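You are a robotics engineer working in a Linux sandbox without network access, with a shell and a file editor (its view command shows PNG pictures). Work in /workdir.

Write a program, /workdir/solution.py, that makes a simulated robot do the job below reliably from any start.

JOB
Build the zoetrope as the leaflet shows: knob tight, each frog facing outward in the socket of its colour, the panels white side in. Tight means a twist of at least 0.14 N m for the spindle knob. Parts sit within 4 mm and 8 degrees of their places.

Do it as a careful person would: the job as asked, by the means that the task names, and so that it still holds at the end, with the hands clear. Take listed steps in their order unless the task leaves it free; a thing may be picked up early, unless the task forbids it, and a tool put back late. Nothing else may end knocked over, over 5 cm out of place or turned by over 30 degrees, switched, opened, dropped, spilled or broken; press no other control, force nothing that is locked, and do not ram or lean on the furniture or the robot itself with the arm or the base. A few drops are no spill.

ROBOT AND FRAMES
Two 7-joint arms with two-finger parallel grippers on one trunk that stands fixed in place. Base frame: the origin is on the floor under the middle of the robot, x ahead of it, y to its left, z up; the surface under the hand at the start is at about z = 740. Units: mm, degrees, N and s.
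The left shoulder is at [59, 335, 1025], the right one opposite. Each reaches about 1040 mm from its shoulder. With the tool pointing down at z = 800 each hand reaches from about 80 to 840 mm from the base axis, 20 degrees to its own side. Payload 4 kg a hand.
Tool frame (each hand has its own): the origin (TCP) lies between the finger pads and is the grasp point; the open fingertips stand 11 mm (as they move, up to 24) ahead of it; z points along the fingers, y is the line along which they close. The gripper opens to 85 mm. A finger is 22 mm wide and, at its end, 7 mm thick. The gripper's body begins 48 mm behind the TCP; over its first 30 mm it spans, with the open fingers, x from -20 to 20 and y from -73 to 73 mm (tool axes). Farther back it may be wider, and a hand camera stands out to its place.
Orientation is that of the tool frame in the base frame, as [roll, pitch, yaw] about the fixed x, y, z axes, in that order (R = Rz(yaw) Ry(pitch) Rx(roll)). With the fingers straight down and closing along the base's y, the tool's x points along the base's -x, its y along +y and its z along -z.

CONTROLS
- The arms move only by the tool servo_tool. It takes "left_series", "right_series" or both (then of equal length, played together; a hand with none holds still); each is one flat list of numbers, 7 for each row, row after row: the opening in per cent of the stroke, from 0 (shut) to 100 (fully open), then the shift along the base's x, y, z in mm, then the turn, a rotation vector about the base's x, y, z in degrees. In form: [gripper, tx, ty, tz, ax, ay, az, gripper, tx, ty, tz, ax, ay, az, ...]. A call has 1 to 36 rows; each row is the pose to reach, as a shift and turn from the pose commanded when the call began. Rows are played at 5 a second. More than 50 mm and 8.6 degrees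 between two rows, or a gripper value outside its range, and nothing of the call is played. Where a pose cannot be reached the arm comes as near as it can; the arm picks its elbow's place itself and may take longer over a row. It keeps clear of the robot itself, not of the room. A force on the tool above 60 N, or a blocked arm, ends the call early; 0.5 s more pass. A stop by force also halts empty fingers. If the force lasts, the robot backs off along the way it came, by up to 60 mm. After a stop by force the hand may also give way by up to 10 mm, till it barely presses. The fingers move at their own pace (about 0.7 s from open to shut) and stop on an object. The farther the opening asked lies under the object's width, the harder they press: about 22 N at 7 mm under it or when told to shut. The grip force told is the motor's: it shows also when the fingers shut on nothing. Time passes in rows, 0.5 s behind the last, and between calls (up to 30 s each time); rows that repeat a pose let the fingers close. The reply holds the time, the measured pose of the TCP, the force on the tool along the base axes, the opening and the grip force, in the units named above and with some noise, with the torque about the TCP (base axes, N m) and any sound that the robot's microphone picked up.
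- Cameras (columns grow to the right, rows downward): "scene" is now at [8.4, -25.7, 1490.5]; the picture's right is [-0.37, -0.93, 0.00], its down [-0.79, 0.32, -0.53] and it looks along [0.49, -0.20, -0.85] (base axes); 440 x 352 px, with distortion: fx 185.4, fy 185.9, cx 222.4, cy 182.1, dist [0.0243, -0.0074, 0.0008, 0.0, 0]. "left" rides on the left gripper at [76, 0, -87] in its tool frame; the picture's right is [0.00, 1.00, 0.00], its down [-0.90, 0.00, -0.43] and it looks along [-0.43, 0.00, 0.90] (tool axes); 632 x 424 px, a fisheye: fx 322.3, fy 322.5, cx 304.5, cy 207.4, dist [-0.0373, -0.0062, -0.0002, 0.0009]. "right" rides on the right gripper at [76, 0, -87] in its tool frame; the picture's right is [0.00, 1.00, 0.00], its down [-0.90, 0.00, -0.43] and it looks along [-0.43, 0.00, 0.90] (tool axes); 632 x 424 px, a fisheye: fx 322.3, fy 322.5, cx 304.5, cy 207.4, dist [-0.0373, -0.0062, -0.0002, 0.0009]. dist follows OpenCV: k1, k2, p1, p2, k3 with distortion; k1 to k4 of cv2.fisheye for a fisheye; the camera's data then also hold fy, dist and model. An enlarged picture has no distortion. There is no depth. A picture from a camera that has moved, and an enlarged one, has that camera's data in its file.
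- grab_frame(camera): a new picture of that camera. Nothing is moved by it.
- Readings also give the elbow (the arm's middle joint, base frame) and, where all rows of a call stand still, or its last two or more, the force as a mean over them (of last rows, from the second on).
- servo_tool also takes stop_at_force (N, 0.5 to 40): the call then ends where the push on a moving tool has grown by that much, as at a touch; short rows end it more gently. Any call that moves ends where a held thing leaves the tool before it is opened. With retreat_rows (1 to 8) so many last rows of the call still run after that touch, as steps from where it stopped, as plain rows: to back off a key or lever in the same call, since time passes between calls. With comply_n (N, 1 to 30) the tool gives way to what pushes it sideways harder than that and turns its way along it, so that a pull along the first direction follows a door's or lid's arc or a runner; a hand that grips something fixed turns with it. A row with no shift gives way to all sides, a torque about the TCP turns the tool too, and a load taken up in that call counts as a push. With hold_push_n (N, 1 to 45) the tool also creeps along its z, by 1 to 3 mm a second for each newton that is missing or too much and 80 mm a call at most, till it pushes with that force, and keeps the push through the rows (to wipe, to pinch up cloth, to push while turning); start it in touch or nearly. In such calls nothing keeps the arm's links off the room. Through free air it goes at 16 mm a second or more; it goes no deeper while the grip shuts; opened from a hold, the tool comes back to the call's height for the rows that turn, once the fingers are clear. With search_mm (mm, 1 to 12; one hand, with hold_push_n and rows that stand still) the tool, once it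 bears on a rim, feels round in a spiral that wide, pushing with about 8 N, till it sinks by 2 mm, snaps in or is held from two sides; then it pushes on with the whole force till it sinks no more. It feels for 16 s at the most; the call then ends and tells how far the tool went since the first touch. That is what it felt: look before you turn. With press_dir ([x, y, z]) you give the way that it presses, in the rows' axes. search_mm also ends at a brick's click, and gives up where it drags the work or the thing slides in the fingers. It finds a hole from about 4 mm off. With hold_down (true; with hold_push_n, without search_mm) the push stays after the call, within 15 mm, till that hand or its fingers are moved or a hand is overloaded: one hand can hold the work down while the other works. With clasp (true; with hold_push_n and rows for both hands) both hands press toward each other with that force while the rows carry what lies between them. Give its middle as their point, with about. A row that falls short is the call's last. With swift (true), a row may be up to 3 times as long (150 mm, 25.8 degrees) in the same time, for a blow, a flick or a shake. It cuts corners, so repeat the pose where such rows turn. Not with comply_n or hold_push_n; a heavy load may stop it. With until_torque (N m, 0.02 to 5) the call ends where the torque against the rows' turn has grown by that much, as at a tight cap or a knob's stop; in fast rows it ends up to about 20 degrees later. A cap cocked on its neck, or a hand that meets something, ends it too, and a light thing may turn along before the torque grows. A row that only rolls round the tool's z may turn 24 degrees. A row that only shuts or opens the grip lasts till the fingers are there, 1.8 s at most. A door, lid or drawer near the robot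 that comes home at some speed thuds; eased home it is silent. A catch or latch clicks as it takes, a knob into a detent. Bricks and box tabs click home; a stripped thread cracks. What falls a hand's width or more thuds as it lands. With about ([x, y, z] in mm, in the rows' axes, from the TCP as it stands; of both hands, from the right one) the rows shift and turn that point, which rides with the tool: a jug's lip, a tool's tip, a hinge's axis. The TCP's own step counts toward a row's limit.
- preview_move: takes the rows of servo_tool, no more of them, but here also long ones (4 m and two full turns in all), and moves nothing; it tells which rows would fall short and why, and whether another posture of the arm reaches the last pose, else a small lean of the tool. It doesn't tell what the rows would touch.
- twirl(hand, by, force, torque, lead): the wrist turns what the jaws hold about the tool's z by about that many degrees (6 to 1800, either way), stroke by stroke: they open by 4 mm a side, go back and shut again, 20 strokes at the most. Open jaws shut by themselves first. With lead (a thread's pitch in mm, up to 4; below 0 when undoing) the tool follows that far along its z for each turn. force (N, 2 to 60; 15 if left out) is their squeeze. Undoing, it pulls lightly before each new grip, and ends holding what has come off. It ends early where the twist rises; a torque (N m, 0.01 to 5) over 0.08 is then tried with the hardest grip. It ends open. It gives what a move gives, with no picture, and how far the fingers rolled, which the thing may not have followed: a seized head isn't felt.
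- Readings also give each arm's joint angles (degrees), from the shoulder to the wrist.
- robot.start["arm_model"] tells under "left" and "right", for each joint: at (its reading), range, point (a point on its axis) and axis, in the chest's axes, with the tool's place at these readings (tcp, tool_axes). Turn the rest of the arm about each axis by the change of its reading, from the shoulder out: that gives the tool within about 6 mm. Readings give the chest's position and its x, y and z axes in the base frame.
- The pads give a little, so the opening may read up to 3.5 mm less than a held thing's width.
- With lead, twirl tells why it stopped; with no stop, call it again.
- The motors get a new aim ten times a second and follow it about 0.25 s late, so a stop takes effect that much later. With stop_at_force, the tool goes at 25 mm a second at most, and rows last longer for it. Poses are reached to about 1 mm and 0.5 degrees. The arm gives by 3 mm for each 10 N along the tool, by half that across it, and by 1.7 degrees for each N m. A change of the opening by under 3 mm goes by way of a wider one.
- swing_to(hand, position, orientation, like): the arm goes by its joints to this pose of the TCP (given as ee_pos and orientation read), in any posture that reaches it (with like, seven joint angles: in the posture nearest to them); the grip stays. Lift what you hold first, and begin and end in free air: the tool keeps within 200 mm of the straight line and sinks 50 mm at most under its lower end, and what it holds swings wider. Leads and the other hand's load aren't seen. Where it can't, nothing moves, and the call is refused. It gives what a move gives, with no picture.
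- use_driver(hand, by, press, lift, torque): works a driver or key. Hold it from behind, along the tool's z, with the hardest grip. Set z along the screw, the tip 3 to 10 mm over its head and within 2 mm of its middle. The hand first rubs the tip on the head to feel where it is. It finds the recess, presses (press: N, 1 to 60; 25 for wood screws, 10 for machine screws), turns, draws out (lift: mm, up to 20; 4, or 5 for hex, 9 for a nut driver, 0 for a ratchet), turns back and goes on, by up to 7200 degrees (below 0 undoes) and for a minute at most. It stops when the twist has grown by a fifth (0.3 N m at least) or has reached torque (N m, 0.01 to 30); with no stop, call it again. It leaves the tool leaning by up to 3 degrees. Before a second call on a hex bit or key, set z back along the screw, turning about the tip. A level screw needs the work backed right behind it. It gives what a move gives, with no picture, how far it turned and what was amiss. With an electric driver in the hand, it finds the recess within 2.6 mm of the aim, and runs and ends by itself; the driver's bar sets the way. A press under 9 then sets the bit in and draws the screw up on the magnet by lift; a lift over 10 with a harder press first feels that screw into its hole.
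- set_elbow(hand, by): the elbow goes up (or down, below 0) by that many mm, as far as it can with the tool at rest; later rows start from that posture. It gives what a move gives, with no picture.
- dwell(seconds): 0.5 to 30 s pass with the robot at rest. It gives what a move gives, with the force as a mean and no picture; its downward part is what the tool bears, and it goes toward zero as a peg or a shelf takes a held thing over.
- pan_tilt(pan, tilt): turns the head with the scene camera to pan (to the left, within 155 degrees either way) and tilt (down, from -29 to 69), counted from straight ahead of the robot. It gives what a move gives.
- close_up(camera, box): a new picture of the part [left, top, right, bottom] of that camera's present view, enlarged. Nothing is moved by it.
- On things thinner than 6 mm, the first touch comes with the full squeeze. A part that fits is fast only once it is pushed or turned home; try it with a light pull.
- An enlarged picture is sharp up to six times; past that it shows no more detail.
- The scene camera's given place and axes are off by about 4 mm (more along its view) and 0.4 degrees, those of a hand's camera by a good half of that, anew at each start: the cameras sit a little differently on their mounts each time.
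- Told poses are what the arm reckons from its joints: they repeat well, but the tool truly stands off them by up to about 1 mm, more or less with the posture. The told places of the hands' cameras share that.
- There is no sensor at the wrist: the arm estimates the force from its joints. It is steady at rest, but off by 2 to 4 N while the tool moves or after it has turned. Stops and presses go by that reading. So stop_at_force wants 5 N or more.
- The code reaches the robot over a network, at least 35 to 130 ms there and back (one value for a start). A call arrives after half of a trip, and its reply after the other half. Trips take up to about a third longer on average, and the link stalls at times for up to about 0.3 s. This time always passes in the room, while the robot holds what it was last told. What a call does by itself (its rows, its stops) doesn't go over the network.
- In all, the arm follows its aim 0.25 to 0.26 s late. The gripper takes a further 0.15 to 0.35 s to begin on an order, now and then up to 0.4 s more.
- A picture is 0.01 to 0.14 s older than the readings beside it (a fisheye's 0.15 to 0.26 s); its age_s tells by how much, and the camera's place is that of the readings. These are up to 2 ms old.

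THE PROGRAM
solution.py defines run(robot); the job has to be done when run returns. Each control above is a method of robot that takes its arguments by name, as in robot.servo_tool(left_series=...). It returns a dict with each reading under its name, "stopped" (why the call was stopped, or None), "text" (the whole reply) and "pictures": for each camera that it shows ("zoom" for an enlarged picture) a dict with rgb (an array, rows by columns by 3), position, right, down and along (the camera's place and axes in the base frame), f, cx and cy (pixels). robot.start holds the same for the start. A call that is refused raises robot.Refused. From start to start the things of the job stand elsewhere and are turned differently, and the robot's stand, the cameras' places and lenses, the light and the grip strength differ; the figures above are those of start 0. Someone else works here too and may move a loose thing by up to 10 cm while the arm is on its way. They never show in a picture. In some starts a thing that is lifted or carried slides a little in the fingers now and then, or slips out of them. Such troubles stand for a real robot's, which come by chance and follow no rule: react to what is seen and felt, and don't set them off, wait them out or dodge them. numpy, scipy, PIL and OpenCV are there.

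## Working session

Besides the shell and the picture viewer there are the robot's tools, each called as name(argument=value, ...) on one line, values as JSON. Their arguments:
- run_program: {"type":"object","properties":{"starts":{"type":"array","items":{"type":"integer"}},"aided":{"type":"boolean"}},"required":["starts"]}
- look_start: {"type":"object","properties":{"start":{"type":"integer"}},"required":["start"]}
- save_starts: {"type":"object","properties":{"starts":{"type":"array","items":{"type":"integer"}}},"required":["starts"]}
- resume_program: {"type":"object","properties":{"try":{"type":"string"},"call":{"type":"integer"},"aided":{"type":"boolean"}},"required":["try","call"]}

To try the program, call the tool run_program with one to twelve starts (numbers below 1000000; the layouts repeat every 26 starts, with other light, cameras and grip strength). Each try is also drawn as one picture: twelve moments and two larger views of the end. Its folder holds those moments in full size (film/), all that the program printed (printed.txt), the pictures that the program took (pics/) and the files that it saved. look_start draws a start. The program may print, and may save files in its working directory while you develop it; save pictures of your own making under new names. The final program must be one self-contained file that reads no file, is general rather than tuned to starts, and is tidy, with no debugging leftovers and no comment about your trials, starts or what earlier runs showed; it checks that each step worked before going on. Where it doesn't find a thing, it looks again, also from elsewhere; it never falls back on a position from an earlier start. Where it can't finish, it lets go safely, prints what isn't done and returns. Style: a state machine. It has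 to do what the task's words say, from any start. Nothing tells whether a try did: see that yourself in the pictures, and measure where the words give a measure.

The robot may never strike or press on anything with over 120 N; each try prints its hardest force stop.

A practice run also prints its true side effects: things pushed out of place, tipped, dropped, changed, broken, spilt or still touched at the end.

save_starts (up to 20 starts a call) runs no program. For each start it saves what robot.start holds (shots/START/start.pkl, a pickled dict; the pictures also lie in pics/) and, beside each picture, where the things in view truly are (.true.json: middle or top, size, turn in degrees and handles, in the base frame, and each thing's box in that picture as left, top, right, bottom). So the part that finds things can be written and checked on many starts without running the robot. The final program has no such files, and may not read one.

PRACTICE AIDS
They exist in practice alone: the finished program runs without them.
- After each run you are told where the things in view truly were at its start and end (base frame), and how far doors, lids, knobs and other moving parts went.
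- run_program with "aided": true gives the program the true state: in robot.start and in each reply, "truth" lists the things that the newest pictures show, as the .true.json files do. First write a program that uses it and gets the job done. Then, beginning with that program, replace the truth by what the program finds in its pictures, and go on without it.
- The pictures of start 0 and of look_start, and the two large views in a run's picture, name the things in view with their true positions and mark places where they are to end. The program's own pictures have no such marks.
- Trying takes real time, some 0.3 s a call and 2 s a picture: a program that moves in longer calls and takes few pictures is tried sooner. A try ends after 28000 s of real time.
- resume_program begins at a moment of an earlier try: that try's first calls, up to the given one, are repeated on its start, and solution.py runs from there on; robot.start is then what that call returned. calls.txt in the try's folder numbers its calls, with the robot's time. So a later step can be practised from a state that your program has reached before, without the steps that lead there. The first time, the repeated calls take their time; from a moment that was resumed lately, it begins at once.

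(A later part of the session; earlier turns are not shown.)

```bash
cd /workdir; cat src/50_plan*
```

```text
# --------------------------------------------------------------------------
# Planning: which arm, which grasp, which way
# --------------------------------------------------------------------------

CRUISE = 850.0      # The hand and its load cross the table above this height.
TAKE_OFF = 780.0    # A load is lifted straight up to this height at least.
STANDOFF = 50.0     # A grasp is looked at once more from so far back.
PLAY = 9.0          # The fingers open by so much to let go.
STEEP = 133.0       # Near the table the fingers point down by this much at least, counted from straight up.


class Way(Enum):
    """What follows when a part has been taken."""

    DIRECT = auto()     # It goes to its seat.
    HANDED = auto()     # The other hand looks at it and, if need be, takes it over.
    ASIDE = auto()      # It is put down at a better place.


Plan = namedtuple("Plan", "cost arm grasp way station spin", defaults=(Way.DIRECT, None, 0.0))


def raised(tool, body, height):
    """A tool pose lifted until a body of balls in its frame is above this height."""
    return tool.shifted(UP * max(0.0, height - (tool(body[:, :3])[:, 2] - body[:, 3]).min()))


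def laden(opening, part, held):
    """The balls of a gripper and of the part that it holds at this pose in the tool frame."""
    return np.r_[gripper_body(round(opening)), np.c_[held(part.body[:, :3]), part.body[:, 3]]]


def lookouts(part, tool):
    """The two tool poses from which a part in the other hand is looked at before it is taken at this pose."""
    back = backed(tool, 2 * STANDOFF)
    return [back.shifted(back.R[:, 1] * side * max(50.0, part.size)) for side in (-0.7, 0.7)]


def tightness(gap, room):
    """The cost of a pose that leaves this gap to other things and this room to the arm's limits."""
    return np.inf if gap < 1.0 or room < 0 else max(0.0, 8 - gap) + max(0.0, 10 - room) / 3


def cheapest(plans, count=None):
    return sorted((plan for plan in plans if plan[0] < np.inf), key=lambda plan: plan[0])[:count]


def one_per_grasp(plans, count):
    return cheapest({id(plan.grasp): plan for plan in reversed(plans)}.values(), count)


class Planner:
    def __init__(self, rig, scene):
        self.rig, self.scene = rig, scene

    def route(self, arm, goal, part=None, held=None):
        """Rows that take an arm up, across and down to a pose, clear of everything; None if there is no way.

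        A load goes slowly, no higher than it must, and away from the table's edge.
        """
        other, start = self.rig.other(arm), arm.pose
        solids = np.r_[self.scene.solids(part), moved(other.pose, gripper_solids(other.width))]
        body = laden(arm.width, part, held) if part else gripper_body(round(max(arm.width, arm.opening)))
        pace, lowest, slope = (0.75 * PACE, TAKE_OFF, 0.5 * PACE) if part else (PACE, CRUISE, 0.0)
        first, last = raised(start, body, lowest), raised(goal, body, CRUISE)

        def least_height(row, pose):
            return next((height for height in np.arange(min(CRUISE, lowest + slope * row), CRUISE + 190, 20)
                         if clearance(solids, body, raised(pose, body, height), 15) > 14), None)

        def by_way_of(detour):
            across = [first] + arm.leg(first, last, pace / (1 + abs(detour) / 200), arm.joints[6])
            bulge = np.sin(np.pi * np.r_[0, eased(len(across) - 1)]) * detour * min(1.0, len(across) / 19)
            across = [pose.shifted(EX * by) for pose, by in zip(across, bulge)]
            heights = list(itertools.takewhile(bool, itertools.starmap(least_height, enumerate(across))))
            if len(heights) < len(across):
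                return None
            apart = np.maximum(0, abs(np.subtract.outer(range(len(across)), range(len(across)))) - 1)
            rows = [raised(pose, body, height) for pose, height in zip(across, (heights - slope * apart).max(1))]
            if arm.room(*rows, winding=False) < -1 or any(clearance(solids, body, pose, 15) < 12 for pose in rows):
                return None
            up, down = arm.leg(start, rows[0], PACE / 2), arm.leg(rows[-1], goal, PACE / 2)
            return up * int(start.gap(rows[0])[0] > 0) + rows[1:] + down * int(rows[-1].gap(goal)[0] > 0.01)

        def risk(rows):
            places = [(pose @ held)(part.middle) for pose in rows]
            return sum((place[2] - TABLE) * (1 + max(0.0, 170 - self.scene.from_edge(place)) / 20) for place in places)

        ways = filter(None, map(by_way_of, (0, 65, 130, -130) if part else (0, -130, 130)))
        return min(ways, key=risk, default=None) if part else next(ways, None)

    def viewpoints(self, arm, thing, point, distance, face):
        """Pairs of tool poses, best first, that show a point of a thing from two sides, and a face with this normal.

        A panel is looked at from both its sides if it stands; else, or if that was in vain, face on.
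        """
        solids, screens, found = self.scene.solids(), self.scene.solids(thing), []
        face = thing.pose.R[:, 0] if isinstance(thing, Panel) else face
        on_edge = isinstance(thing, Panel) and thing.stands and len(thing.misses) % 2 == 0
        for yaw, (pitch, aside), farther in itertools.product(
                arm.pose.yaw + np.arange(0, 360, 30), ((0, 0), (0, 14), (-15, 0), (-30, 10), (25, 14)), (0, 50)):
            axes = fingers_down(yaw, pitch)
            look = axes @ turn(-EY * aside) @ UP
            middle = Pose(axes, point - axes @ LENS - (distance + farther) * look)
            pair = [middle.shifted(side * (level(heading(face)) if on_edge else axes[:, 1])) for side in (-42, 42)]
            room = arm.room(*pair)
            if room > 0:
                gap = min(clearance(solids, gripper_body(STROKE), pose) for pose in pair)
                sight = np.concatenate([np.linspace(point, pose(LENS), 28)[3:] for pose in pair])
                hidden = max(0.0, 22 - distances(screens, sight).min()) ** 2 / (24 if thing else 160)
                glancing = 24 * max(0.0, 0.6 - abs(face @ look)) * (not on_edge)
                cost = arm.pose.gap(middle)[1] / 40 + (aside + 2 * abs(pitch) + farther / 2) / 10 + hidden + glancing
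                found.append((tightness(gap - 16, room) + cost, sorted(pair, key=lambda pose: arm.pose.gap(pose)[0])))
        return [pair for _, pair in cheapest(found, 12)]

    def picks(self, part, grasps, count=12, more_solids=()):
        """The best ways to take a part where it is."""
        others = self.scene.solids(part)
        solids = np.array([*others, *more_solids])
        covered = clearance(others, part.body, part.pose.shifted(UP * 20), 1) < 0
        steep = [(grasp.cost + (180 - tool.tilt) / 15 + 10 * covered + 5 * part.fumbled(grasp), grasp, tool)
                 for grasp in grasps for tool in [part.pose @ grasp.tool] if tool.tilt > STEEP]
        found = []
        for cost, grasp, tool in cheapest(steep):
            if len(found) >= count and cost > found[-1].cost - 4:
                break
            gap = clearance(solids, gripper_body(grasp.opening), tool, 8)
            if gap > 1:
                gap = min([gap, clearance(solids, gripper_body(grasp.width), tool, 8)] + [
                    clearance(solids, gripper_body(grasp.opening), backed(tool, by), 8) for by in (20, STANDOFF)])
                sight = np.linspace(part.place, backed(tool, STANDOFF)(LENS), 30)[5:]
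                cost += max(0.0, 12 - distances(others, sight).min()) / 2
                lifted = raised(tool, laden(grasp.width, part, grasp.tool.inv()), CRUISE + 25)
                stops = tool, backed(tool, STANDOFF), lifted
                found = cheapest(found + [Plan(cost + 2 * arm.parked + tightness(gap, arm.room(*stops)), arm, grasp)
                                          for arm in self.rig.arms.values() if arm not in part.barred], count)
        return found

    def spare_picks(self, part, count=12, more_solids=()):
        return self.picks(part, part.spare_grasps(), count, [*moved(part.pose, part.solids[1:]), *more_solids])

    def seatings(self, part, picks, spin, daring):
        """The ways on from these picks into a seat, if the platter is first spun by this angle.

        daring is how much of the margins of reach and clearance may be used up.
        """
        scene, found = self.scene, []
        axis = Pose(p=scene.foot.pose.p)
        spun = axis @ Pose(turn(UP * spin)) @ axis.inv()
        built = [thing for thing in scene.parts if thing.fitted]
        solids = np.concatenate([scene.solids(part, *built)] + [moved(spun @ it.pose, it.solids) for it in built])
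        for pick, station in itertools.product(picks, scene.stations(part)):
            seat = spun @ self.seat_for(pick.arm, part, station, pick.grasp.tool)
            tool, load = seat @ pick.grasp.tool, laden(pick.grasp.width, part, pick.grasp.tool.inv())
            above = raised(tool, load, CRUISE + (50 if isinstance(part, Panel) else 25))
            room = pick.arm.room(tool, above.shifted(part.sidestep * seat.R[:, 0]))
            if room + daring > 0:
                gap = clearance(solids, gripper_body(pick.grasp.width + PLAY), tool, 8)
                found.append(pick._replace(cost=pick.cost + tightness(gap + daring, room + daring),
                                           station=station, spin=spin))
        return cheapest(found)

    def seat_for(self, arm, part, station, tool):
        """A part's seat; for a round part, turned so that the arm's last joint is far from its limits."""
        seat = self.scene.seat(part, station)
        if station is None:
            wrist = arm.posture(seat @ tool)[0][6]
            seat = seat @ Pose(turn(UP * arm.sign * (wrist - np.clip(wrist, -90, 90))))
        return seat

    def after_spin(self, part, picks, daring):
        """The ways into a seat after the least spin that brings many seats into reach."""
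        def rank(plans):
            spin = plans[0].spin
            return plans[0].cost - 2 * len({plan.station for plan in plans}) + abs(spin) / 60 + (spin > 0)

        spins = [] if self.scene.stations(part) == [None] else np.arange(-180, 180, 22.5)
        options = [self.seatings(part, picks, spin, daring) for spin in spins if spin]
        return [plan._replace(cost=plan.cost + 8) for plan in min(filter(None, options), key=rank, default=[])]

    def ways_in(self, part, picks, daring):
        """The ways into a seat, with a spin only if one is needed."""
        plans = self.seatings(part, picks, 0.0, daring)
        if not picks or (plans and plans[0].cost < picks[0].cost + 14):
            return plans
        return cheapest(plans + self.after_spin(part, picks, daring))

    def plans(self, part, aside):
        """The ways, best first, to take a part and build it in, or only to put it aside."""
        def then(way, cost, picks):
            return [pick._replace(cost=pick.cost + cost, way=way) for pick in picks]

        picks = self.picks(part, part.grasps(), 36)
        if picks and isinstance(part, Panel) and not part.stands:
            return then(Way.HANDED, 30, picks)
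        direct = [] if aside else self.ways_in(part, picks, -0.5)
        if direct or (picks and not isinstance(part, Panel)):
            return direct or then(Way.ASIDE, 30, picks)
        return (then(Way.ASIDE if aside else Way.HANDED, 30, self.spare_picks(part))
                or then(Way.ASIDE, 40, self.picks(part, part.rough_grasps())))

    def drags(self, panel):
        """Ways, the shortest first, to draw a panel along the table to where it can be taken: a touch and that pose."""
        solids, start = self.scene.solids(panel), panel.pose
        touches = self.picks(panel, panel.touches(), 40) if start(panel.CORNERS)[:, 2].max() < TABLE + 35 else []

        def gaps(pose):
            return np.minimum(distances(solids, pose(panel.body[:, :3])).min(1), 9)

        def can_be_taken(pose):
            panel.pose = pose
            picks, panel.pose = self.spare_picks(panel, 1), start
            return picks and picks[0].cost < 16

        def keeps_clear(touch, course):
            tools, body = [pose @ touch.grasp.tool for pose in course], gripper_body(touch.grasp.opening)
            return touch.arm.room(*tools) > 0 and all(clearance(solids, body, tool, 8) > 1 for tool in tools)

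        least = gaps(start) - 1
        for length, spin, bearing in itertools.product(range(30, 211, 30), (0, 40, -40), range(0, 360, 15)):
            course = [Pose(turn(UP * spin * t), start(panel.middle) + level(bearing) * length * t)
                      @ Pose(start.R) @ Pose(p=-panel.middle) for t in np.linspace(1, 0, length // 15 + 3)]
            if touches and self.scene.from_edge(course[0](panel.middle)) > 70 and all(
                    (gaps(pose) > least).all() for pose in course):
                touch = next((touch for touch in touches if keeps_clear(touch, course)), None)
                if touch and can_be_taken(course[0]):
                    yield touch, course[0]

    def hub_turns(self, arm, spin):
        """Tool poses at which an arm can take the platter's hub and spin it, best first."""
        platter, found = self.scene.platter, []
        solids = self.scene.solids(platter, self.scene.knob)
        for yaw in np.arange(0, 360, 11.25):
            tool = platter.pose @ Pose(turn(UP * yaw)) @ Platter.HUB_GRASP.tool
            wrist = arm.posture(tool)[0][6]
            room = min(arm.room(tool, tool.shifted(UP * 100)), (168 - abs(wrist - arm.sign * spin)) / 2)
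            gap = clearance(solids, gripper_body(Platter.HUB_GRASP.opening), tool, 8)
            found.append((tightness(gap, room) + abs(wrist - arm.joints[6]) / 90, tool))
        return [tool for _, tool in cheapest(found, 6)]

    def takeovers(self, giver, part, held):
        """The ways to take a part out of the hand that holds it, such that it can then be built in.

        A panel whose top is not free is taken by its foot, to be handed back.
        """
        fingers, taker = moved(held.inv(), gripper_solids(giver.width + PLAY)), self.rig.other(giver)

        def gap(grasp):
            body, before = gripper_body(grasp.opening), lookouts(part, grasp.tool) + [backed(grasp.tool, STANDOFF)]
            return min(clearance(fingers, body, grasp.tool) + 1, *(clearance(fingers, body, at) - 15 for at in before))

        def free(grasps, way):
            return cheapest([Plan(grasp.cost + tightness(gap(grasp), 10), taker, grasp, way) for grasp in grasps], 40)

        picks = free(part.grasps(), Way.ASIDE if part is self.scene.knob else Way.DIRECT)
        if not picks and isinstance(part, Panel):
            return free(part.from_other_end(part.grasps()), Way.HANDED)
        return one_per_grasp(self.ways_in(part, picks, -0.5) or picks, 10)

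    def meetings(self, giver, part, held):
        """Poses of a part, best first, at which the other hand can take it over, each with that hand's grasp."""
        taker, solids = self.rig.other(giver), self.scene.solids(part)
        takeovers, found = self.takeovers(giver, part, held), []
        if not takeovers:
            return []
        for rise, slant, roll, place in itertools.product((45, 20, 0, 65), (0, 25, -25), range(0, 360, 20),
                                                          block((400, 470, 540), (0, 100, -100), (900, 980))):
            pose = Pose(turn(UP * taker.sign * (90 + slant)) @ turn(EY * (90 - rise)) @ turn(UP * roll), place)
            pose = Panel.upended(pose) if takeovers[0].way is Way.HANDED else pose
            give = pose @ held.inv()
            if give.R[2, 2] < 0.1 and give.R[1, 2] * taker.sign > 0.3:
                room = giver.room(give, backed(give, 2 * STANDOFF))
                over_drum = norm((place - self.scene.foot.pose.p)[:2]) < 190
                risk = 3 * over_drum + place[2] / 60 + max(0.0, 200 - self.scene.from_edge(place)) / 20
                for plan in takeovers if room > 3 else ():
                    take = pose @ plan.grasp.tool
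                    both = min(room, taker.room(take, backed(take, 2 * STANDOFF)))
                    found.append((plan.cost + risk + tightness(8, both / 2 - 2) + abs(slant) / 25
                                  + giver.pose.gap(give)[1] / 90, pose, plan.grasp))
        clear = ((pose, grasp) for _, pose, grasp in cheapest(found, 500) if all(
            clearance(solids, gripper_body(STROKE), backed(pose @ tool, by)) > 25
            for tool in (held.inv(), grasp.tool) for by in (0, 2 * STANDOFF)))
        return list(itertools.islice(clear, 30))

    def blocking(self):
        """The parts that must be found or moved before the platter can go onto the spindle."""
        scene = self.scene
        if scene.platter.fitted or not scene.platter.pose:
            return []
        if norm((scene.platter.place - scene.foot.pose.p)[:2]) < Platter.RADIUS + 50:
            return [scene.platter]
        return [part for part in scene.small_loose_parts() if not part.pose or self.in_the_way(part)]

    def in_the_way(self, part):
        """Whether a loose part would be under the platter, or too near it to be taken, once that is on."""
        drum = moved(self.scene.foot.pose, post(Platter.RADIUS + 4, 0, Foot.COLLAR + Platter.RIM))
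        gap = clearance(drum, part.body, part.pose, 60)
        if gap > 50 or gap < 3:
            return gap < 3
        if part.pose.tilt > 20:
            return not self.spare_picks(part, 1, drum)
        return not self.picks(part, part.grasps(), 1, drum)

    def free_spots(self, arm, part, held):
        """Poses, best first, at which a held part can be put down; upright, if the grasp allows it."""
        if held.tilt > STEEP:
            if isinstance(part, Panel):
                return [part.rack_pose @ station for station in STATIONS[::4]]
            axes = turn(UP * part.pose.yaw)
        else:
            axes = (arm.pose.R if arm.pose.tilt > STEEP else fingers_down(arm.pose.yaw)) @ held.R
        options = (self.spots_for(arm, part, held, Pose(turn(UP * by) @ axes)) for by in (0, 90, -90, 180))
        return next(filter(None, options), [])

    def spots_for(self, arm, part, held, turned):
        """The free spots for a part that is turned like this, if possible near by and in reach of both arms."""
        scene, found = self.scene, []
        solids = scene.solids(part)
        for spot in scene.work_area():
            under = {scene.ground(at, part) for at in spot + arc(0.6 * part.size, 0, 8)[:, 0]}
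            if len(under) == 1 and norm(spot - scene.foot.pose.p) > Platter.RADIUS + 30 + min(part.size, 90):
                pose = turned.shifted(np.r_[(spot - turned(part.middle))[:2], max(under) - part.lowest(turned)])
                tool = pose @ held.inv()
                stops = tool, tool.shifted(UP * 130)
                gap = min(clearance(solids, laden(arm.width + 20, part, held), tool.shifted(UP * 30)) - 18,
                          clearance(solids[solids[:, 11] > max(under)], part.body, pose) - 12)
                other = min(6.0, tightness(8, self.rig.other(arm).room(*stops, winding=False)))
                far = norm(spot - part.place) + max(0.0, 200 - scene.from_edge(spot)) ** 2 / 12
                found.append((tightness(gap, arm.room(*stops)) + other + far / 60, pose))
        return [pose for _, pose in cheapest(found, 6)]
```

```bash
cd /workdir; cat src/30_parts*
```

```text
# --------------------------------------------------------------------------
# The things on the table, each in its own frame: origin under its middle, z up
# --------------------------------------------------------------------------

TABLE, BOARD = 740.0, 11.0
STATIONS = [Pose.upright((0, 0, 0), 45 * k) for k in range(8)]

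Grasp = namedtuple("Grasp", "tool opening width cost leeway probe")


def pinch(point, yaw, pitch, depth, opening, width, cost=0.0, leeway=4.5, probe=0.0):
    """A grasp whose fingertips reach past a point by this depth and shut to this width, within the leeway.

    Before they shut, the fingers feel on by probe for what the part lies on.
    """
    axes = fingers_down(yaw, pitch)
    tool = Pose(axes, np.add(point, axes[:, 2] * (depth - tip_ahead(width))))
    return Grasp(tool, opening, width, cost, leeway, probe)


def carried(pose, grasp):
    """A grasp that is given in the frame of a pose."""
    return grasp._replace(tool=pose @ grasp.tool)


def flanks(radius, low, high, bearing, count):
    """The two sides of an upright cylinder seen from this bearing."""
    return np.concatenate([segment(level(bearing + side) * radius + UP * low,
                                   level(bearing + side) * radius + UP * high, count) for side in (90, -90)])


class Thing:
    """Something with a pose (None while unknown), edges to fit and solids to keep clear of."""

    name = ""
    pose = None
    lines = solids = None

    def edges(self, pose, view):
        return self.lines


class Board(Thing):
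    name = "platter's board"
    lines = rectangle(153, 139, BOARD, 16, 16)
    solids = solid((-153, 153), (-139, 139), (-20, BOARD))


class Rack(Thing):
    """The board with the panels' row of slots along its x and eight small holders beside them."""

    name = "rack"
    SLOTS = [Pose(p=(38 * (k - 3.5), 0, BOARD)) for k in range(8)]
    HOLDERS = [Pose(p=(x, y, BOARD)) for x in (-111, -37, 37, 111) for y in (-100, -175)]
    lines = np.concatenate([placed(Pose(p=-87.5 * EY), Board.lines)]
                           + [placed(holder, rectangle(8, 8, 12, 2, 2)) for holder in HOLDERS]
                           + [segment(slot((0, y, 55)), slot((0, y, 100)), 3) for slot in SLOTS for y in (-38, 38)])
    solids = np.concatenate([moved(Pose(p=-87.5 * EY), Board.solids)]
                            + [solid((-8, 8), (-8, 8), (0, 12), frame=holder) for holder in HOLDERS]
                            + [solid((-6, 6), (-42, 42), (0, 14), frame=slot) for slot in SLOTS])


class Leaflet(Thing):
    """A tent card; the origin is the middle of its front edge."""

    name = "leaflet"
    PAPER = (1.01, 1.0, 0.96)
    FACE = Pose(turn(-60 * EY)) @ Pose(p=151 * EX)
    CLOUD = FACE(block(np.linspace(-155, 155, 9), np.linspace(-215, 215, 13), [0]))
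    lines = placed(FACE, rectangle(151, 210.5, 0, 14, 18))
    solids = np.concatenate([solid((-151, 151), (-211, 211), (-40, 0), frame=FACE),
                             solid((140, 305), (-211, 211), (0, 262))])


class Foot(Thing):
    name = "foot"
    RADIUS, COLLAR, SPINDLE = 87.0, 32.0, 82.0
    COLLAR_CLOUD = np.concatenate([arc(26, 20, 16)[:, 0], arc(26, COLLAR, 16)[:, 0]])
    lines = np.concatenate([arc(RADIUS, 15, 36, 0, 220), arc(RADIUS, 3, 14, 180, 100), arc(22.7, COLLAR, 16)])
    solids = np.concatenate([post(RADIUS, 0, 15), post(65, 0, 22), post(23, 0, COLLAR), post(4, 0, SPINDLE)])

    def edges(self, pose, view):
        bearing = heading(pose.inv()(view.pose.p))
        return np.concatenate([arc(self.RADIUS, 15, 40, bearing + 180, 220), arc(22.7, self.COLLAR, 30, bearing, 240),
                               flanks(3.95, self.COLLAR, 72, bearing, 10), arc(2.0, self.SPINDLE, 10)])


class Part(Thing):
    """A thing that is built in.

    clouds are its convex pieces and body is a set of balls that fills it. All
    of it lies within size of its middle, and it is held at its handle. It goes
    into its seat along its z, by travel from where it enters; before that it is
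    held off along its x by sidestep, so that the seat can be seen. A fit with at
    least the merit sure counts as having found it. misses are the places where
    it was looked for in vain, falls those where it left the hand, fumbles the
    grasps that failed, and barred the arms that found no way to it.
    """

    clouds = body = middle = handle = station = None
    size, travel, sidestep, sure = 0.0, 0.0, 0.0, 0.0
    merit, setbacks = 0.0, 0
    misses = falls = fumbles = barred = ()
    fitted = False

    @property
    def place(self):
        return self.pose(self.middle)

    @property
    def stands(self):
        return self.pose.tilt < 10

    def grasps(self):
        """The grasps, in its own frame, with which it can be built in."""
        raise NotImplementedError

    def spare_grasps(self):
        """Grasps on the first of its solids, which leave room for the other hand to take it over."""
        return []

    def rough_grasps(self):
        """Grasps that will do for moving it to a free place, however it lies now."""
        return []

    def fumbled(self, grasp):
        """How often a grasp like this one has failed."""
        return sum(np.less(grasp.tool.gap(failed.tool), (3, 20)).all() for failed in self.fumbles)

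    def lowest(self, pose):
        return min(pose(cloud)[:, 2].min() for cloud in self.clouds)


class Platter(Part):
    name = "platter"
    RADIUS, FLOOR, RIM, HUB = 120.0, 6.0, 22.0, 40.0
    SOCKETS = [station @ Pose(p=(66, 0, 6)) for station in STATIONS]
    SLOTS = [station @ Pose.upright((106, 0, 6), 180) for station in STATIONS]
    SOCKET = block((-12, 12), (-12, 12), (0, 12))
    SOCKET_LINES = np.concatenate([rectangle(10.85, 10.85, 11, 6, 6), rectangle(5.75, 5.75, 11, 3, 3)])
    SLOT_LINES = rectangle(5.3, 41.3, 16, 2, 12)
    HUB_GRASP = pinch(UP * HUB, 0, 0, 10, 42, 31.8)
    middle = handle = UP * 20
    size, travel, sure = 120.0, 50.0, 0.45

    def __init__(self):
        self.lines = np.concatenate([placed(socket, self.SOCKET_LINES) for socket in self.SOCKETS]
                                    + [placed(slot, self.SLOT_LINES) for slot in self.SLOTS])
        self.solids = np.concatenate([post(self.RADIUS, 0, self.FLOOR), post(16, 0, self.HUB)]
                                     + [solid((-11, 11), (-11, 11), (0, 11), frame=socket) for socket in self.SOCKETS]
                                     + [solid((-5.3, 5.3), (-42, 42), (0, 16), frame=slot) for slot in self.SLOTS])
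        self.clouds = [np.concatenate([arc(self.RADIUS, z, 40)[:, 0] for z in (0, self.RIM)])]
        centres = np.concatenate([arc(radius, 11, radius // 3)[:, 0] for radius in (108, 80, 50, 25)])
        self.body = np.c_[centres, np.full(len(centres), 11.0)]

    def grasps(self):
        return [pinch(UP * self.HUB, yaw, 0, 28, 58, 31.8) for yaw in np.arange(22.5, 360, 45)]


class Knob(Part):
    """A knurled nut with a closed cap on top and a neck below."""

    name, tints = "knob", ("brass", "yellow")
    middle = handle = UP * 16.5
    size, travel, sure = 25.0, 9.0, 0.6
    LEAD, HEIGHT = 1.25, 26.0
    TWIST_GRASP = pinch(middle, 0, 0, 6, 37, 27.8)
    PROFILE = ((13.6, 9.6), (13.7, 22.0), (13.5, 23.0), (8.25, HEIGHT))
    UPPER_RINGS, LOWER_RINGS = [(8.25, HEIGHT), (12.5, 23.75)], [(7.6, 0.4), (4.3, 0), (3.4, 1.5)]
    clouds = [np.concatenate([arc(radius, z, 60)[:, 0] for radius, z in PROFILE]),
              np.concatenate([arc(7.9, z, 40)[:, 0] for z in (0.4, 10)])]
    solids = np.concatenate([post(7.7, 0, 10), post(13.7, 9.5, 26)])
    body = np.array([(0, 0, 16.5, 14), (0, 0, 7, 7.5)])

    def outline(self, pose, view):
        return silhouette(self.clouds, pose, view, 2.0)

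    def edges(self, pose, view):
        above = unit(pose.inv()(view.pose.p))[2]
        rings = self.UPPER_RINGS if above > 0.3 else self.LOWER_RINGS if above < -0.3 else []
        return np.concatenate([self.outline(pose, view)] + [arc(*ring, 20) for ring in rings])

    def grasps(self):
        return [pinch(self.middle, yaw, 0, depth, opening, 27.8, (45 - opening) / 4 + 11 - depth)
                for yaw in range(0, 360, 20) for depth, opening in ((11, 45), (11, 37), (6, 45), (6, 37), (2, 37))]

    def spare_grasps(self):
        return [pinch(UP * z, yaw, pitch, depth, 29, 15.4) for yaw in range(0, 360, 15)
                for pitch, z, depth in ((180, 0, 7.5), (90, -3.5, 7), (-90, -3.5, 7))]

    def rough_grasps(self):
        """Square across its knurl, or from end to end; out of any other grasp it may jump."""
        across = [(Pose(turn(UP * yaw), self.middle), 27.8) for yaw in range(0, 360, 15)]
        lengthwise = [(Pose(turn(EX * side), UP * self.HEIGHT / 2), self.HEIGHT) for side in (-90, 90)]
        return [carried(frame, pinch(np.zeros(3), 0, pitch, depth, width + play, width, 15 - depth - play / 3))
                for frame, width in across + lengthwise
                for pitch, depth, play in itertools.product(range(0, 360, 15), (10, 6, 3), (14, 7))]


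class Frog(Part):
    """A frog on a square stem, looking along its x. Each colour shows another moment of the hop."""

    PITCHES = (0, 14, 12, 6, 0, -6, -12, -10)
    STEMS = (27.1, 35.7, 47.9, 58.6, 63.5, 57.2, 46.0, 33.9)
    LEGS = (6.75, 8.1, 10.25, 10.5, 10.2, 10.25, 10.1, 8.0)
    TRUNK = np.array([15.3, 12.35, 9.45])
    size, travel, sure = 50.0, 11.0, 0.7

    def __init__(self, station):
        self.station, self.colour = station, COLOURS[station]
        self.name = f"{self.colour} frog"
        self.tints = ("yellow", "brass") if self.colour == "yellow" else (self.colour,)
        stem, leg = self.STEMS[station], self.LEGS[station]
        self.middle = self.handle = np.array([0.9, 0, stem])
        self.trunk = trunk = Pose(turn(-EY * self.PITCHES[station]), self.middle)
        self.hips = trunk((-9, 0, -leg))
        self.skin = [trunk(lump(0, self.TRUNK, 900, 3.2)), block((-4, 4), (-4, 4), (0, stem))]
        self.eyes = []
        self.solids = [solid((-4, 4), (-4, 4), (0, stem)), solid((-15.3, 15.3), (-12.4, 12.4), (-10, 9.5), 8, trunk)]
        beads = [(x, y, 0, 9.5) for x in (-6, 6) for y in (-3.2, 3.2)]
        for side in (-1, 1):
            self.skin += [trunk(lump((10.5, 9 * side, -7.9), (3.8, 2.85, 4.5), 120)),
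                          trunk(lump((-9, 10.5 * side, -leg), (9, 4.2, leg), 300))]
            self.eyes += [trunk(lump((8, 7 * side, 10.7), 4.7, 200))]
            self.solids += [solid((-17, -1), 10.5 * side + np.array([-4, 4]), (1 - 2 * leg, 0), 4, trunk),
                            moved(trunk @ Pose(p=(8, 7 * side, 0)), post(4.7, 0, 15.2))]
            beads += [(-9 + x, 10.5 * side, z * (leg - 4) - leg, 4.2) for x, z in ((-5, 0), (4, 0), (0, -1), (0, 0))]
            beads += [(10.5, 9 * side, -8.5, 3.6)]
        beads = np.array(beads + [(8, -7, 10.7, 4.7), (8, 7, 10.7, 4.7)])
        self.body = np.r_[balls((0, 0), (0, 0), (0, stem - 5), 4.5), np.c_[trunk(beads[:, :3]), beads[:, 3]]]
        self.clouds, self.solids = self.skin + self.eyes, np.concatenate(self.solids)
        self.bare = min(cloud[:, 2].min() for cloud in self.skin[2:])

    def behind_trunk(self, points, eye):
        sight = points + np.arange(0, 32, 2.0)[:, None, None] * unit(eye - points)
        return np.linalg.norm(self.trunk.inv()(sight) / self.TRUNK, 3.2, -1).min(0) < 1.02

    def skin_edges(self, pose, view, lookalikes=()):
        """The outline of the skin, except in front of things of the same colour."""
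        return silhouette(self.skin, pose, view, 1.6, self.eyes + [pose.inv()(cloud) for cloud in lookalikes])

    def edges(self, pose, view, lookalikes=()):
        rims = silhouette(self.eyes, pose, view, 1.6)
        rims = rims[~self.behind_trunk(rims[:, 0], pose.inv()(view.pose.p))]
        return np.r_[self.skin_edges(pose, view, lookalikes), rims]

    def grasps(self):
        """From the sides it is held by its hips, which must be well within the pads."""
        holds = [(self.hips + ahead * EX, yaw, 27.5, 13, 1.5 * (ahead - 6)) for yaw in (0, 180) for ahead in (6, 9)]
        holds += [(self.middle, yaw, 33, 22, 7) for yaw in (90, 270)]
        return [pinch(point, yaw, pitch, depth - less, width + play, width, cost + more + less ** 2 / 24 + 4 - play / 4)
                for point, yaw, width, depth, cost in holds
                for pitch, more in ((0, 0), (15, 2), (30, 6), (-15, 7), (-30, 14))
                for play, less in itertools.product((16, 10), (0, 7, 11))]

    def spare_grasps(self):
        highest = self.bare - 14
        found = []
        for yaw, pitch, depth in itertools.product(range(0, 360, 15), range(-180, 180, 15), (7, 4.5, 2.5, 1)):
            if abs(pitch) >= 60:
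                cost = abs(wrap(yaw, 90)) / 10 + abs(abs(pitch) - 90) / 30 + (7 - depth) / 2
                found += [pinch(UP * z, yaw, pitch, depth, 22, 8, cost + (highest - z) / 8)
                          for z in np.arange(highest, -5, -4.0)[:4]]
        return found

    def rough_grasps(self):
        """From above; best where the pads touch it at places that face each other."""
        points, found = self.pose(self.body[:, :3] + self.body[:, 3:] * globe(80)[:, None]).reshape(-1, 3), []
        for yaw, pitch, roll in itertools.product(range(0, 360, 15), (0, -15, 15, -30, 30), (0, -12, 12)):
            frame = Pose(fingers_down(yaw, pitch) @ turn(EX * roll), self.place)
            seen = frame.inv()(points)
            for shift, depth in itertools.product((0, -7, 7), (10, 6, 3, 0)):
                along, across, _ = seen[(abs(seen[:, 0] - shift) < 11) & (seen[:, 2] < depth)].T
                low, high = across.min(), across.max()
                left, right, width = along[across < low + 1], along[across > high - 1], round(high - low)
                skew = max(0.0, left.min() - right.max(), right.min() - left.max())
                tool = self.pose.inv() @ frame @ Pose(p=(shift, (low + high) / 2, depth - tip_ahead(min(width, 50))))
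                cost = (width + 2 * skew + abs(shift) + abs(low + high)) / 3 + abs(roll) / 6 - depth
                found += [Grasp(tool, width + play, width, cost + 10 - play / 2, max(10, width - 20), 0.0)
                          for play in (12, 6) if width < 50]
        return found


class Panel(Part):
    """A panel whose white side, with a black band at its foot, looks along its x."""

    HALF, HEIGHT, BAND, DARK = 38.0, 100.0, 17.0, 0.55
    middle, handle = UP * 50, UP * 92
    size, travel, sidestep, sure = 72.0, 16.0, -20.0, 0.5
    CORNERS = np.array([(0, -HALF, 0), (0, HALF, 0), (0, HALF, HEIGHT), (0, -HALF, HEIGHT)])
    lines = placed(Pose(turn(90 * EY), middle), rectangle(HEIGHT / 2, HALF, 0, 8, 8))
    WHITE = placed(Pose(turn(90 * EY), UP * 58), rectangle(41, 37, 2, 16, 16))
    clouds = [block((-2, 2), (-HALF, HALF), (0, HEIGHT))]
    solids = solid((-2, 2), (-HALF, HALF), (0, HEIGHT))
    body = balls((0, 0), (-HALF, HALF), (0, HEIGHT), 5.0)

    def __init__(self, number):
        self.name = f"panel {number + 1}"
        self.rack_pose = None

    def sunk(self, pose):
        """Up to what height a slot may hide it."""
        return self.travel if pose.tilt < 15 and pose.p[2] < TABLE + Foot.COLLAR + Platter.RIM else -np.inf

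    def profile(self, eye):
        """The corners that show, in their order, from a point in its plane; none from any other point."""
        if abs(unit(eye - self.middle)[0]) > 0.1:
            return []
        corners = self.CORNERS[np.argsort(np.cross(unit(self.CORNERS - eye), self.middle - eye)[:, 0])]
        return corners[((eye - corners) * (corners - self.middle) > 0).any(1)]

    def edges(self, pose, view):
        """Seen edge on, its corners count much. Seen from the front, the white outshines its thin black frame."""
        eye = pose.inv()(view.pose.p)
        facing, outline = unit(eye - self.middle)[0], silhouette(self.clouds, pose, view, 3.0)
        white = self.WHITE[self.WHITE[:, 0, 2] > (0 if facing > 0.55 else self.BAND + 1 if facing > 0.1 else np.inf)]
        edges = np.concatenate([white, outline[(outline[:, 0, 2] < self.BAND) | (facing < 0.55)]]
                               + [segment(corner - EX, corner + EX, 16) for corner in self.profile(eye)])
        return edges[edges[:, 0, 2] > self.sunk(pose)]

    def grasps(self):
        return [pinch(self.handle, yaw, pitch, 13, 20, 4, pitch / 4, 2) for yaw in (90, 270) for pitch in (0, 12, 24)]

    @staticmethod
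    def upended(pose):
        return pose.swung(180 * EX, Panel.middle)

    def from_other_end(self, grasps):
        return [carried(self.upended(Pose()), grasp) for grasp in grasps]

    def spare_grasps(self):
        choices = itertools.product((50, 65, 80, 93), (0, 180), range(-135, 136, 15), (0, 5, 9.5))
        across = [pinch(UP * z, yaw, pitch, 8 - probe, STROKE, 2 * self.HALF, (z - 50) / 8 + probe / 2, probe=probe)
                  for z, yaw, pitch, probe in choices]
        pinches = [pinch((0, self.HALF * np.sin(np.radians(yaw)) * side, z), yaw, side * pitch, 20, 22, 4, 0, 2)
                   for yaw in (90, 270) for side in (-1, 1) for z, pitch in ((65, 90), (100, 45))]
        found = [grasp for grasp in across + pinches if grasp.tool.inv()(self.CORNERS)[:, 2].min() > -35]
        return found + self.from_other_end(found)

    def touches(self):
        """Poses of the half-open fingers with both their tips on one of its faces."""
        faces = [Pose(turn(45 * x * EY), (x, y, z)) for x, y, z in block((-2, 2), (0, -14, 14), (50, 26, 74))]
        return [carried(face, pinch(np.zeros(3), yaw, pitch, 0, 28, 28, norm(face.p - self.middle) / 8))
                for face in faces for yaw in range(0, 360, 30) for pitch in (0, -20, 20)]


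def finger_boxes(opening):
    """The fingers in the tool frame, as spans along x, y and z and the size of balls to fill them."""
    tip, inner = tip_ahead(opening), opening / 2
    return [(xs, sorted(side * np.array(ys)), zs, radius) for side in (-1, 1) for xs, ys, zs, radius in (
        ((-11, 11), (inner, inner + 6.5), (tip - 37.5, tip), 3.25),
        ((-8, 8), (inner + 4, inner + 13.5), (tip - 45, tip - 7), 4.75),
        ((-19, 19), (inner + 2, inner + 32), (-75, tip - 41), 9))]


def jaw_boxes(opening):
    """The fingers and the gripper's body."""
    return finger_boxes(opening) + [
        ((-20, 20), (-46, 46), (-100, -48), 13), ((-20, 20), (-73, 73), (-100, -68), 13),
        ((-55, -30), (-17, 17), (-122, -80), 12), ((-38, 38), (-38, 38), (-175, -97), 25)]


def gripper_boxes(opening):
    """The fingers, the gripper's body, the camera and the wrist."""
    return jaw_boxes(opening) + [((63, 97), (-17, 17), (-117, -83), 12), ((30, 80), (-45, 45), (-175, -128), 20),
                                 ((-48, 48), (-48, 48), (-370, -150), 48)]


@functools.lru_cache(None)
def gripper_body(opening):
    return np.concatenate([balls(*box) for box in gripper_boxes(opening)])


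def gripper_solids(opening):
    return np.concatenate([solid(*box[:3]) for box in gripper_boxes(opening)])


def pad_points(width):
    """Points on the grey sides of the fingers' pads that face the hand camera, in the tool frame."""
    across = width / 2 + np.arange(2, 6)
    return block([11], np.r_[across, -across], tip_ahead(width) - np.arange(10, 34, 2))


def finger_edges(side, width):
    """The edges of one finger's pad, in the tool frame, as the hand camera sees them."""
    tip, inner = tip_ahead(width), width / 2
    lines = [((11, 6.5, -6), (11, 6.5, -37.4), 10), ((9.7, 0.8, -1.65), (9.7, 5.7, -1.65), 8),
             ((4, 0, 0), (-4, 0, 0), 6), ((-11, 0, -7), (-11, 0, -24), 10),
             ((11, 2.3, -37.45), (11, 5.7, -37.45), 3)]
    return np.concatenate([segment(*((np.add(end, (0, inner, tip)) * (1, side, 1)) for end in (a, b)), count)
                           for a, b, count in lines])
```

```bash
cd /workdir; cat src/45_scene*; sed -n 305,325p src/60_machine.py
```

```text
# --------------------------------------------------------------------------
# What is known of the table
# --------------------------------------------------------------------------

class Scene:
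    """All things on the table, with the poses at which they were last seen."""

    def __init__(self):
        self.foot, self.rack, self.leaflet, self.board = Foot(), Rack(), Leaflet(), Board()
        self.platter, self.knob = Platter(), Knob()
        self.frogs = [Frog(station) for station in range(8)]
        self.panels = [Panel(number) for number in range(8)]
        self.stages = [[self.platter], [self.knob], self.frogs, self.panels]
        self.parts = sum(self.stages, [])
        self.things = [self.foot, self.rack, self.leaflet, self.board] + self.parts

    def solids(self, *left_out):
        return np.concatenate([solid((100, 1500), (-1500, 1500), (TABLE - 100, TABLE))] + [
            moved(thing.pose, thing.solids) for thing in self.things if thing.pose and thing not in left_out])

    def ground(self, point, *left_out):
        """The height of the table, the board or the platter under a point."""
        heights = [TABLE]
        for thing, top in ((self.rack, BOARD), (self.board, BOARD), (self.platter, Platter.FLOOR)):
            if thing.pose and thing not in left_out:
                inside = distances(thing.solids[:1], thing.pose.inv()([point]) * (1, 1, 0) + UP)[0, 0] < 0
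                heights += [thing.pose.p[2] + top] * int(inside)
        return max(heights)

    def from_edge(self, point):
        """How far a point is inside the table's edges; the rack stands in its near left corner."""
        x, y, _ = point - self.rack.pose.p
        return min(x + 205, 490 - x, y + 995, 205 - y)

    def on_table(self, point):
        return self.from_edge(point) > -20

    def work_area(self):
        """Spots on the table from the rack to the platter's board."""
        spots = self.rack.pose(block(range(-120, 160, 20), range(-900, -60, 20), [0]))
        return spots[spots[:, 1] > self.board.pose.p[1] - 60]

    def small_loose_parts(self):
        return [part for part in self.frogs + [self.knob] if not part.fitted]

    # Seats.

    def stations(self, part):
        """The places on the platter at which a part may go."""
        if isinstance(part, Panel):
            return sorted(set(range(8)) - {panel.station for panel in self.panels if panel.fitted})
        return [part.station]

    def seat(self, part, station):
        """The pose of a part when it is home. The round parts keep their turn."""
        if part is self.platter:
            return Pose.upright(self.foot.pose(UP * Foot.COLLAR), part.pose.yaw)
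        if part is self.knob:
            return Pose.upright(self.platter.pose(UP * (Platter.HUB + 1)), part.pose.yaw)
        return self.platter.pose @ (Platter.SLOTS if isinstance(part, Panel) else Platter.SOCKETS)[station]

    def is_home(self, part, station):
        seat = self.seat(part, station)
        off = part.place - seat(part.middle)
        return norm(off * (1, 1, 0.85 if off[2] > 0 else 0.3)) < 3.3 and part.pose.gap(seat)[1] < 7

    def near_platter(self, part):
        return self.platter.fitted and norm((part.place - self.platter.place)[:2]) < Platter.RADIUS + 10

    def on_spindle(self, part):
        return norm((part.pose.p - self.foot.pose.p)[:2]) < 4 and part.stands

    def place_platter(self, pose):
        """Takes note of the platter's pose on the spindle, and so of the foot's and of all that is built in."""
        self.platter.pose = pose
        self.foot.pose = Pose(p=pose.p - UP * Foot.COLLAR)
        for part in self.parts[1:]:
            if part.fitted:
                part.pose = self.seat(part, part.station)

    # Seeing.

    @staticmethod
    def spot_fixture(view, thing, xs, ys, yaws):
        pose, merit = find_fixture(view, thing, xs, ys, yaws)
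        if merit < 0.25:
            raise Setback(f"the {thing.name} was not found")
        thing.pose = pose

    def fill_rack(self):
        for panel, slot in zip(self.panels, Rack.SLOTS):
            panel.pose = panel.rack_pose = self.rack.pose @ slot

    def spot_board(self, view):
        """The platter's board is of the same wood as the rack's."""
        wood = wood_like(view, self.rack.pose(block(range(-140, 141, 10), (-140, -205), [BOARD])),
                         [self.foot.pose(arc(130, 0, 60)[:, 0])])
        view = copy.copy(view)
        view.blind = 1 - cv2.dilate(cv2.morphologyEx(wood.astype(np.uint8), cv2.MORPH_OPEN, disc(15)), disc(15))
        x, y, _ = self.platter.pose.p
        self.board.pose, _ = find_fixture(view, self.board, (x - 160, x + 160), (y - 150, y + 150), range(-10, 11, 2))

    def lookalikes(self, part):
        """The convex bodies, in the base frame, that have the colour of a frog or of the knob."""
        known = [(self.platter, socket(Platter.SOCKET))
                 for socket, colour in zip(Platter.SOCKETS, COLOURS) if colour in part.tints]
        if "brass" in part.tints:
            known += [(self.foot, Foot.COLLAR_CLOUD)] * (not self.platter.fitted)
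            for other in (self.knob, self.frogs[COLOURS.index("yellow")]):
                if other is not part and other.merit > other.sure:
                    known += [(other, cloud) for cloud in other.clouds]
        return [thing.pose(cloud) for thing, cloud in known if thing.pose]

    def sightings(self, views, frog, point):
        return [Sighting(view, frog, point, self.lookalikes(frog)) for view in views]

    def unobstructed(self, views, part, pose):
        """The views, blind where a panel or a part that is built in stands before a part at this pose."""
        below_platter = pose(part.middle)[2] < TABLE + Foot.COLLAR
        others = [other for other in self.parts[0 if below_platter else 1:]
                  if other is not part and other.pose and (other.fitted or isinstance(other, Panel))]
        spots, clear = pose(part.body[::1 + len(part.body) // 20, :3]), []
        for view in views:
            sight = np.concatenate([spots + far * unit(view.pose.p - spots) for far in range(12, 200, 4)])
            clear.append(view.without([other.pose(cloud) for other in others for cloud in other.clouds
                                       if distances(moved(other.pose, other.solids[:2]), sight).min() < 3]))
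        return clear

    def patches(self, view, part):
        """Places in a view that have the colour of a frog or the knob and are nothing else that is known."""
        blind = view.without(self.lookalikes(part) + [self.leaflet.pose(Leaflet.CLOUD)]).blind
        return [blob.place for blob in blobs(view, coloured(view, *part.tints) * (1 - blind), TABLE + 28, 60, 4.0)
                if blob.area < 2500 and self.on_table(blob.place)]

    def stray_panel(self, views, panel):
        """Looks in two views for a panel that rests on something and is none of the other panels."""
        solids, others = self.solids(panel), [other for other in self.panels if other.pose and other is not panel]
        unexplained = [view.without([other.pose(other.clouds[0]) for other in others]) for view in views]

        def likeness(pose, error):
            in_slot = 6 * (abs(pose.R[2, 2]) > 0.9)
            rests = -5 - in_slot - error < clearance(solids, panel.body, pose) < 6 + error
            return panel_likeness(unexplained, pose) if rests and self.on_table(pose(panel.middle)) else 0.0

        rough = [right_way_up(views, pose) for pose in panel_poses(views) if pose(panel.middle)[2] > TABLE - 20]
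        rough = sorted((Fit(pose, likeness(pose, 16)) for pose in rough), key=lambda fit: -fit.merit)
        starts = distinct(filter(None, [panel.pose] + [pose for pose, merit in rough if merit > 0.5]), 12, 4, 6)
        fits = [find_panel(self.unobstructed(views, panel, pose), panel, pose) for pose in starts]
        return best_fit(self.weighed(panel, Fit(pose, merit * likeness(pose, 4) ** 2)) for pose, merit in fits)

    def spot(self, view, part, within=np.inf):
        """Looks in one view for the platter, or for a frog or the knob within so much of where it was seen."""
        if part is self.platter:
            rough = find_platter(view, TABLE + BOARD)
            return rough if rough.merit > 0.35 else NOTHING
        if isinstance(part, Panel):
            return NOTHING
        places = [place for place in self.patches(view, part) if not part.pose or norm(place - part.place) < within]
        return best_fit(self.weighed(part, find_knob([view], part, place, self.ground(place)) if part is self.knob
                                     else find_frog(self.sightings([view], part, place), self.ground(place)))
                        for place in places[:4])

    @staticmethod
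    def weighed(part, fit):
        """A fit with less merit for each time that the part was looked for there in vain."""
        misses = sum(norm((fit.pose(part.middle) - place)[:2]) < 35 for place in part.misses if fit.pose)
        return fit._replace(merit=fit.merit - 0.1 * misses)

    def foot_has_moved(self, view):
        """Whether a view shows the foot at another place; takes note of it."""
        x, y, _ = self.foot.pose.p
        pose, merit = find_fixture(view, self.foot, (x - 120, x + 120), (y - 120, y + 120), [0])
        collar = view.project(pose(arc(15, Foot.COLLAR, 20)[:, 0]))
        brass = np.mean(view.sample(collar, coloured(view, *Knob.tints)) * view.shows(collar))
        has_moved = merit > 0.35 and brass > 0.6 and pose.gap(self.foot.pose)[0] > 8
        if has_moved:
            self.foot.pose = pose
        return has_moved

    def refresh(self, view, *left_out):
        """Takes note of the foot, the loose frogs and the knob, if a view shows them better or elsewhere."""
        if not self.platter.fitted:
            self.foot_has_moved(view)
        for part in self.small_loose_parts():
            known = part.pose and part.merit > part.sure
            pose, merit = NOTHING if part in left_out else self.spot(view, part, 140 if known else np.inf)
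            needed = np.clip(part.merit if part.pose else 0.0, 0.65 * part.sure, part.sure)
            if merit > needed and view.shows(view.project(pose(part.body[:, :3]))).all():
                if not known or merit > part.merit - 0.08 or norm(pose(part.middle) - part.place) > 30:
                    part.pose, part.merit = pose, merit

    def remeasure(self, views, part, pose, axes, how):
        """Measures a part that is near a pose; how tells in what ways it may be off, along and about these axes.

        If it does not fit well that way, it is taken to be askew, provided that this fits clearly better.
        """
        views, place = self.unobstructed(views, part, pose), pose(part.middle)
        if isinstance(part, Frog):
            sightings = self.sightings(views, part, place)
            refine = functools.partial(refine_frog, sightings, reaches=(5, 3, 2), strictness=0.35)
        elif isinstance(part, Panel):
            refine = functools.partial(refine_panel, views, part, reaches=(3, 1.5, 0.8))
        elif part is self.knob:
            refine = functools.partial(fit_pose, knob_views(views, place), part.edges, reaches=(4, 3, 2, 1, 0.8))
        else:
            refine = functools.partial(fit_pose, views, part.edges, reaches=(3, 1.5, 0.8))
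        frame = Pose(axes, pose(part.handle))
        fit = refit(refine, pose, frame, how)
        askew = refit(refine, pose, frame, ASKEW) if fit.merit < part.sure + 0.1 and how is not MEASURED else NOTHING
        return askew if askew.merit > max(fit.merit + 0.15, part.sure) else fit

    def measure_offered(self, views, part, tool):
        """The pose of a part in the fingers of this tool, from two views."""
        fit = self.remeasure(views, part, part.pose, views[0].pose.R, OFFERED)
        if isinstance(part, Frog) and fit.merit < 0.85:
            fit = best_fit([fit, find_frog(self.sightings(views, part, part.place))])
        if isinstance(part, Panel) and fit.merit < 0.7:
            fit = best_fit([fit, panel_in_fingers(views, part, part.pose, tool)])
        return Fit(right_way_up(views, fit.pose), fit.merit) if isinstance(part, Panel) else fit

    def measure(self, views, part):
        """The pose of a loose part from two views of the place where it was spotted."""
        clear = self.unobstructed(views, part, part.pose)
        if isinstance(part, Frog):
            fit = find_frog(self.sightings(clear, part, part.pose(part.middle * 0.8)))
        elif part is self.knob:
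            fit = find_knob(clear, part, part.place)
        elif part is self.platter:
            fit = best_fit(find_platter(views[0], TABLE + height) for height in range(0, 80, 11))
            if fit.pose:
                leaning = lean_platter(views, fit.pose)
                fit = best_fit(self.remeasure(views, part, start, np.eye(3), LOOSE)
                               for start in (Pose.upright(leaning.p, leaning.yaw), leaning))
        else:
            start = white_side_first(views, part.pose)
            fit = self.remeasure(views, part, start, np.eye(3), OFFERED) if part.stands else NOTHING
            if fit.merit < 0.7:
                fit = best_fit([fit, self.stray_panel(views, part)])
        return self.grounded(views, part, *fit) if fit.pose else fit

    def grounded(self, views, part, pose, merit):
        """Shifts a pose that is about on the ground along the line of sight onto it, and doubts one in mid-air."""
        sight = pose(part.middle) - np.mean([view.pose.p for view in views], 0)
        drop = self.ground(pose(part.middle), part) - part.lowest(pose)
        if -4.5 < drop < 9:
            return Fit(pose.shifted(sight * drop / sight[2]), merit)
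        return Fit(pose, merit * (1.0 if clearance(self.solids(part), part.body, pose) < 12 else 0.75))

    def check_seat(self, views, part, station, rival=NOTHING):
        """Looks whether a part is home at a station, rather than where a rival fit has it, and takes note of it."""
        seat = self.seat(part, station)
        start = white_side_first(views, seat) if isinstance(part, Panel) else seat
        pose, merit = self.remeasure(views, part, start, fingers_down(seat.yaw), SEATED)
        part.station, part.fitted = station, False
        elsewhere = rival.merit > merit + 0.1 and np.greater(rival.pose.gap(pose), (8, 12)).any()
        if merit > 0.75 * part.sure and not elsewhere:
            part.pose = pose
            part.fitted = self.is_home(part, station)
        return part.fitted

    def measure_platter(self, views, screens):
        """Finds how the platter now stands on the spindle; screens are convex bodies in front of it."""
        platter = self.platter
        built = [part.pose(cloud) for part in self.parts[1:] if part.fitted for cloud in part.clouds]
        clear = [view.without(screens + built) for view in views]
        last = Pose.upright(platter.pose.p, platter.pose.yaw)
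        refine = functools.partial(fit_pose, clear, platter.edges, reaches=(3, 1.5, 0.8))
        fit = refit(refine, last, Pose(p=last.p), ON_SPINDLE)
        if fit.merit < 0.75:
            near = block(range(-9, 10, 3), range(-9, 10, 3), [0])
            starts = [hunt(clear[:1], platter.lines[::2], near, np.arange(-22, 23, 1.5), last)[0],
                      find_platter(views[0], last.p[2], last.p).pose]
            fit = best_fit([fit] + [refit(refine, start, start, ON_SPINDLE) for start in starts if start])
        if fit.merit < 0.8 * platter.sure:
            raise Setback("the platter was not seen on the spindle")
        self.place_platter(max((fit.pose @ station for station in STATIONS), key=lambda pose: (
            np.mean([socket_merit(view, pose) for view in views]) + 0.08 * (pose.gap(last)[1] < 22.5))))
            if self.blocking():
                return State.CHOOSE
        views = self.look_twice(self.arm, part, part.place, 200 + part.size / 2, (part.size / 2 + 115, part.size + 15))
        scene.refresh(views[0], part)
        place, near_platter = part.place, scene.near_platter(part)
        if near_platter:
            self.look_at_platter(self.arm)
        fit = scene.measure(views, part)
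        if near_platter and part is not scene.knob:
            nearest = min(scene.stations(part), key=lambda station: norm(scene.seat(part, station).p - place))
            if scene.check_seat(views, part, nearest, fit):
                return State.CHOOSE
        if fit.merit < part.sure or norm(fit.pose(part.middle) - place) > 25:
            part.misses += (place,)
            pose, part.merit = best_fit([scene.weighed(part, fit), scene.spot(views[0], part)])
            part.pose = pose if part.merit > part.sure / 2 else None
            raise Setback(f"the {part.name} is not where it was")
        (part.pose, part.merit), part.misses = fit, ()
        if part is scene.platter and scene.is_home(part, None):
            part.fitted = True
            return State.CHOOSE
```

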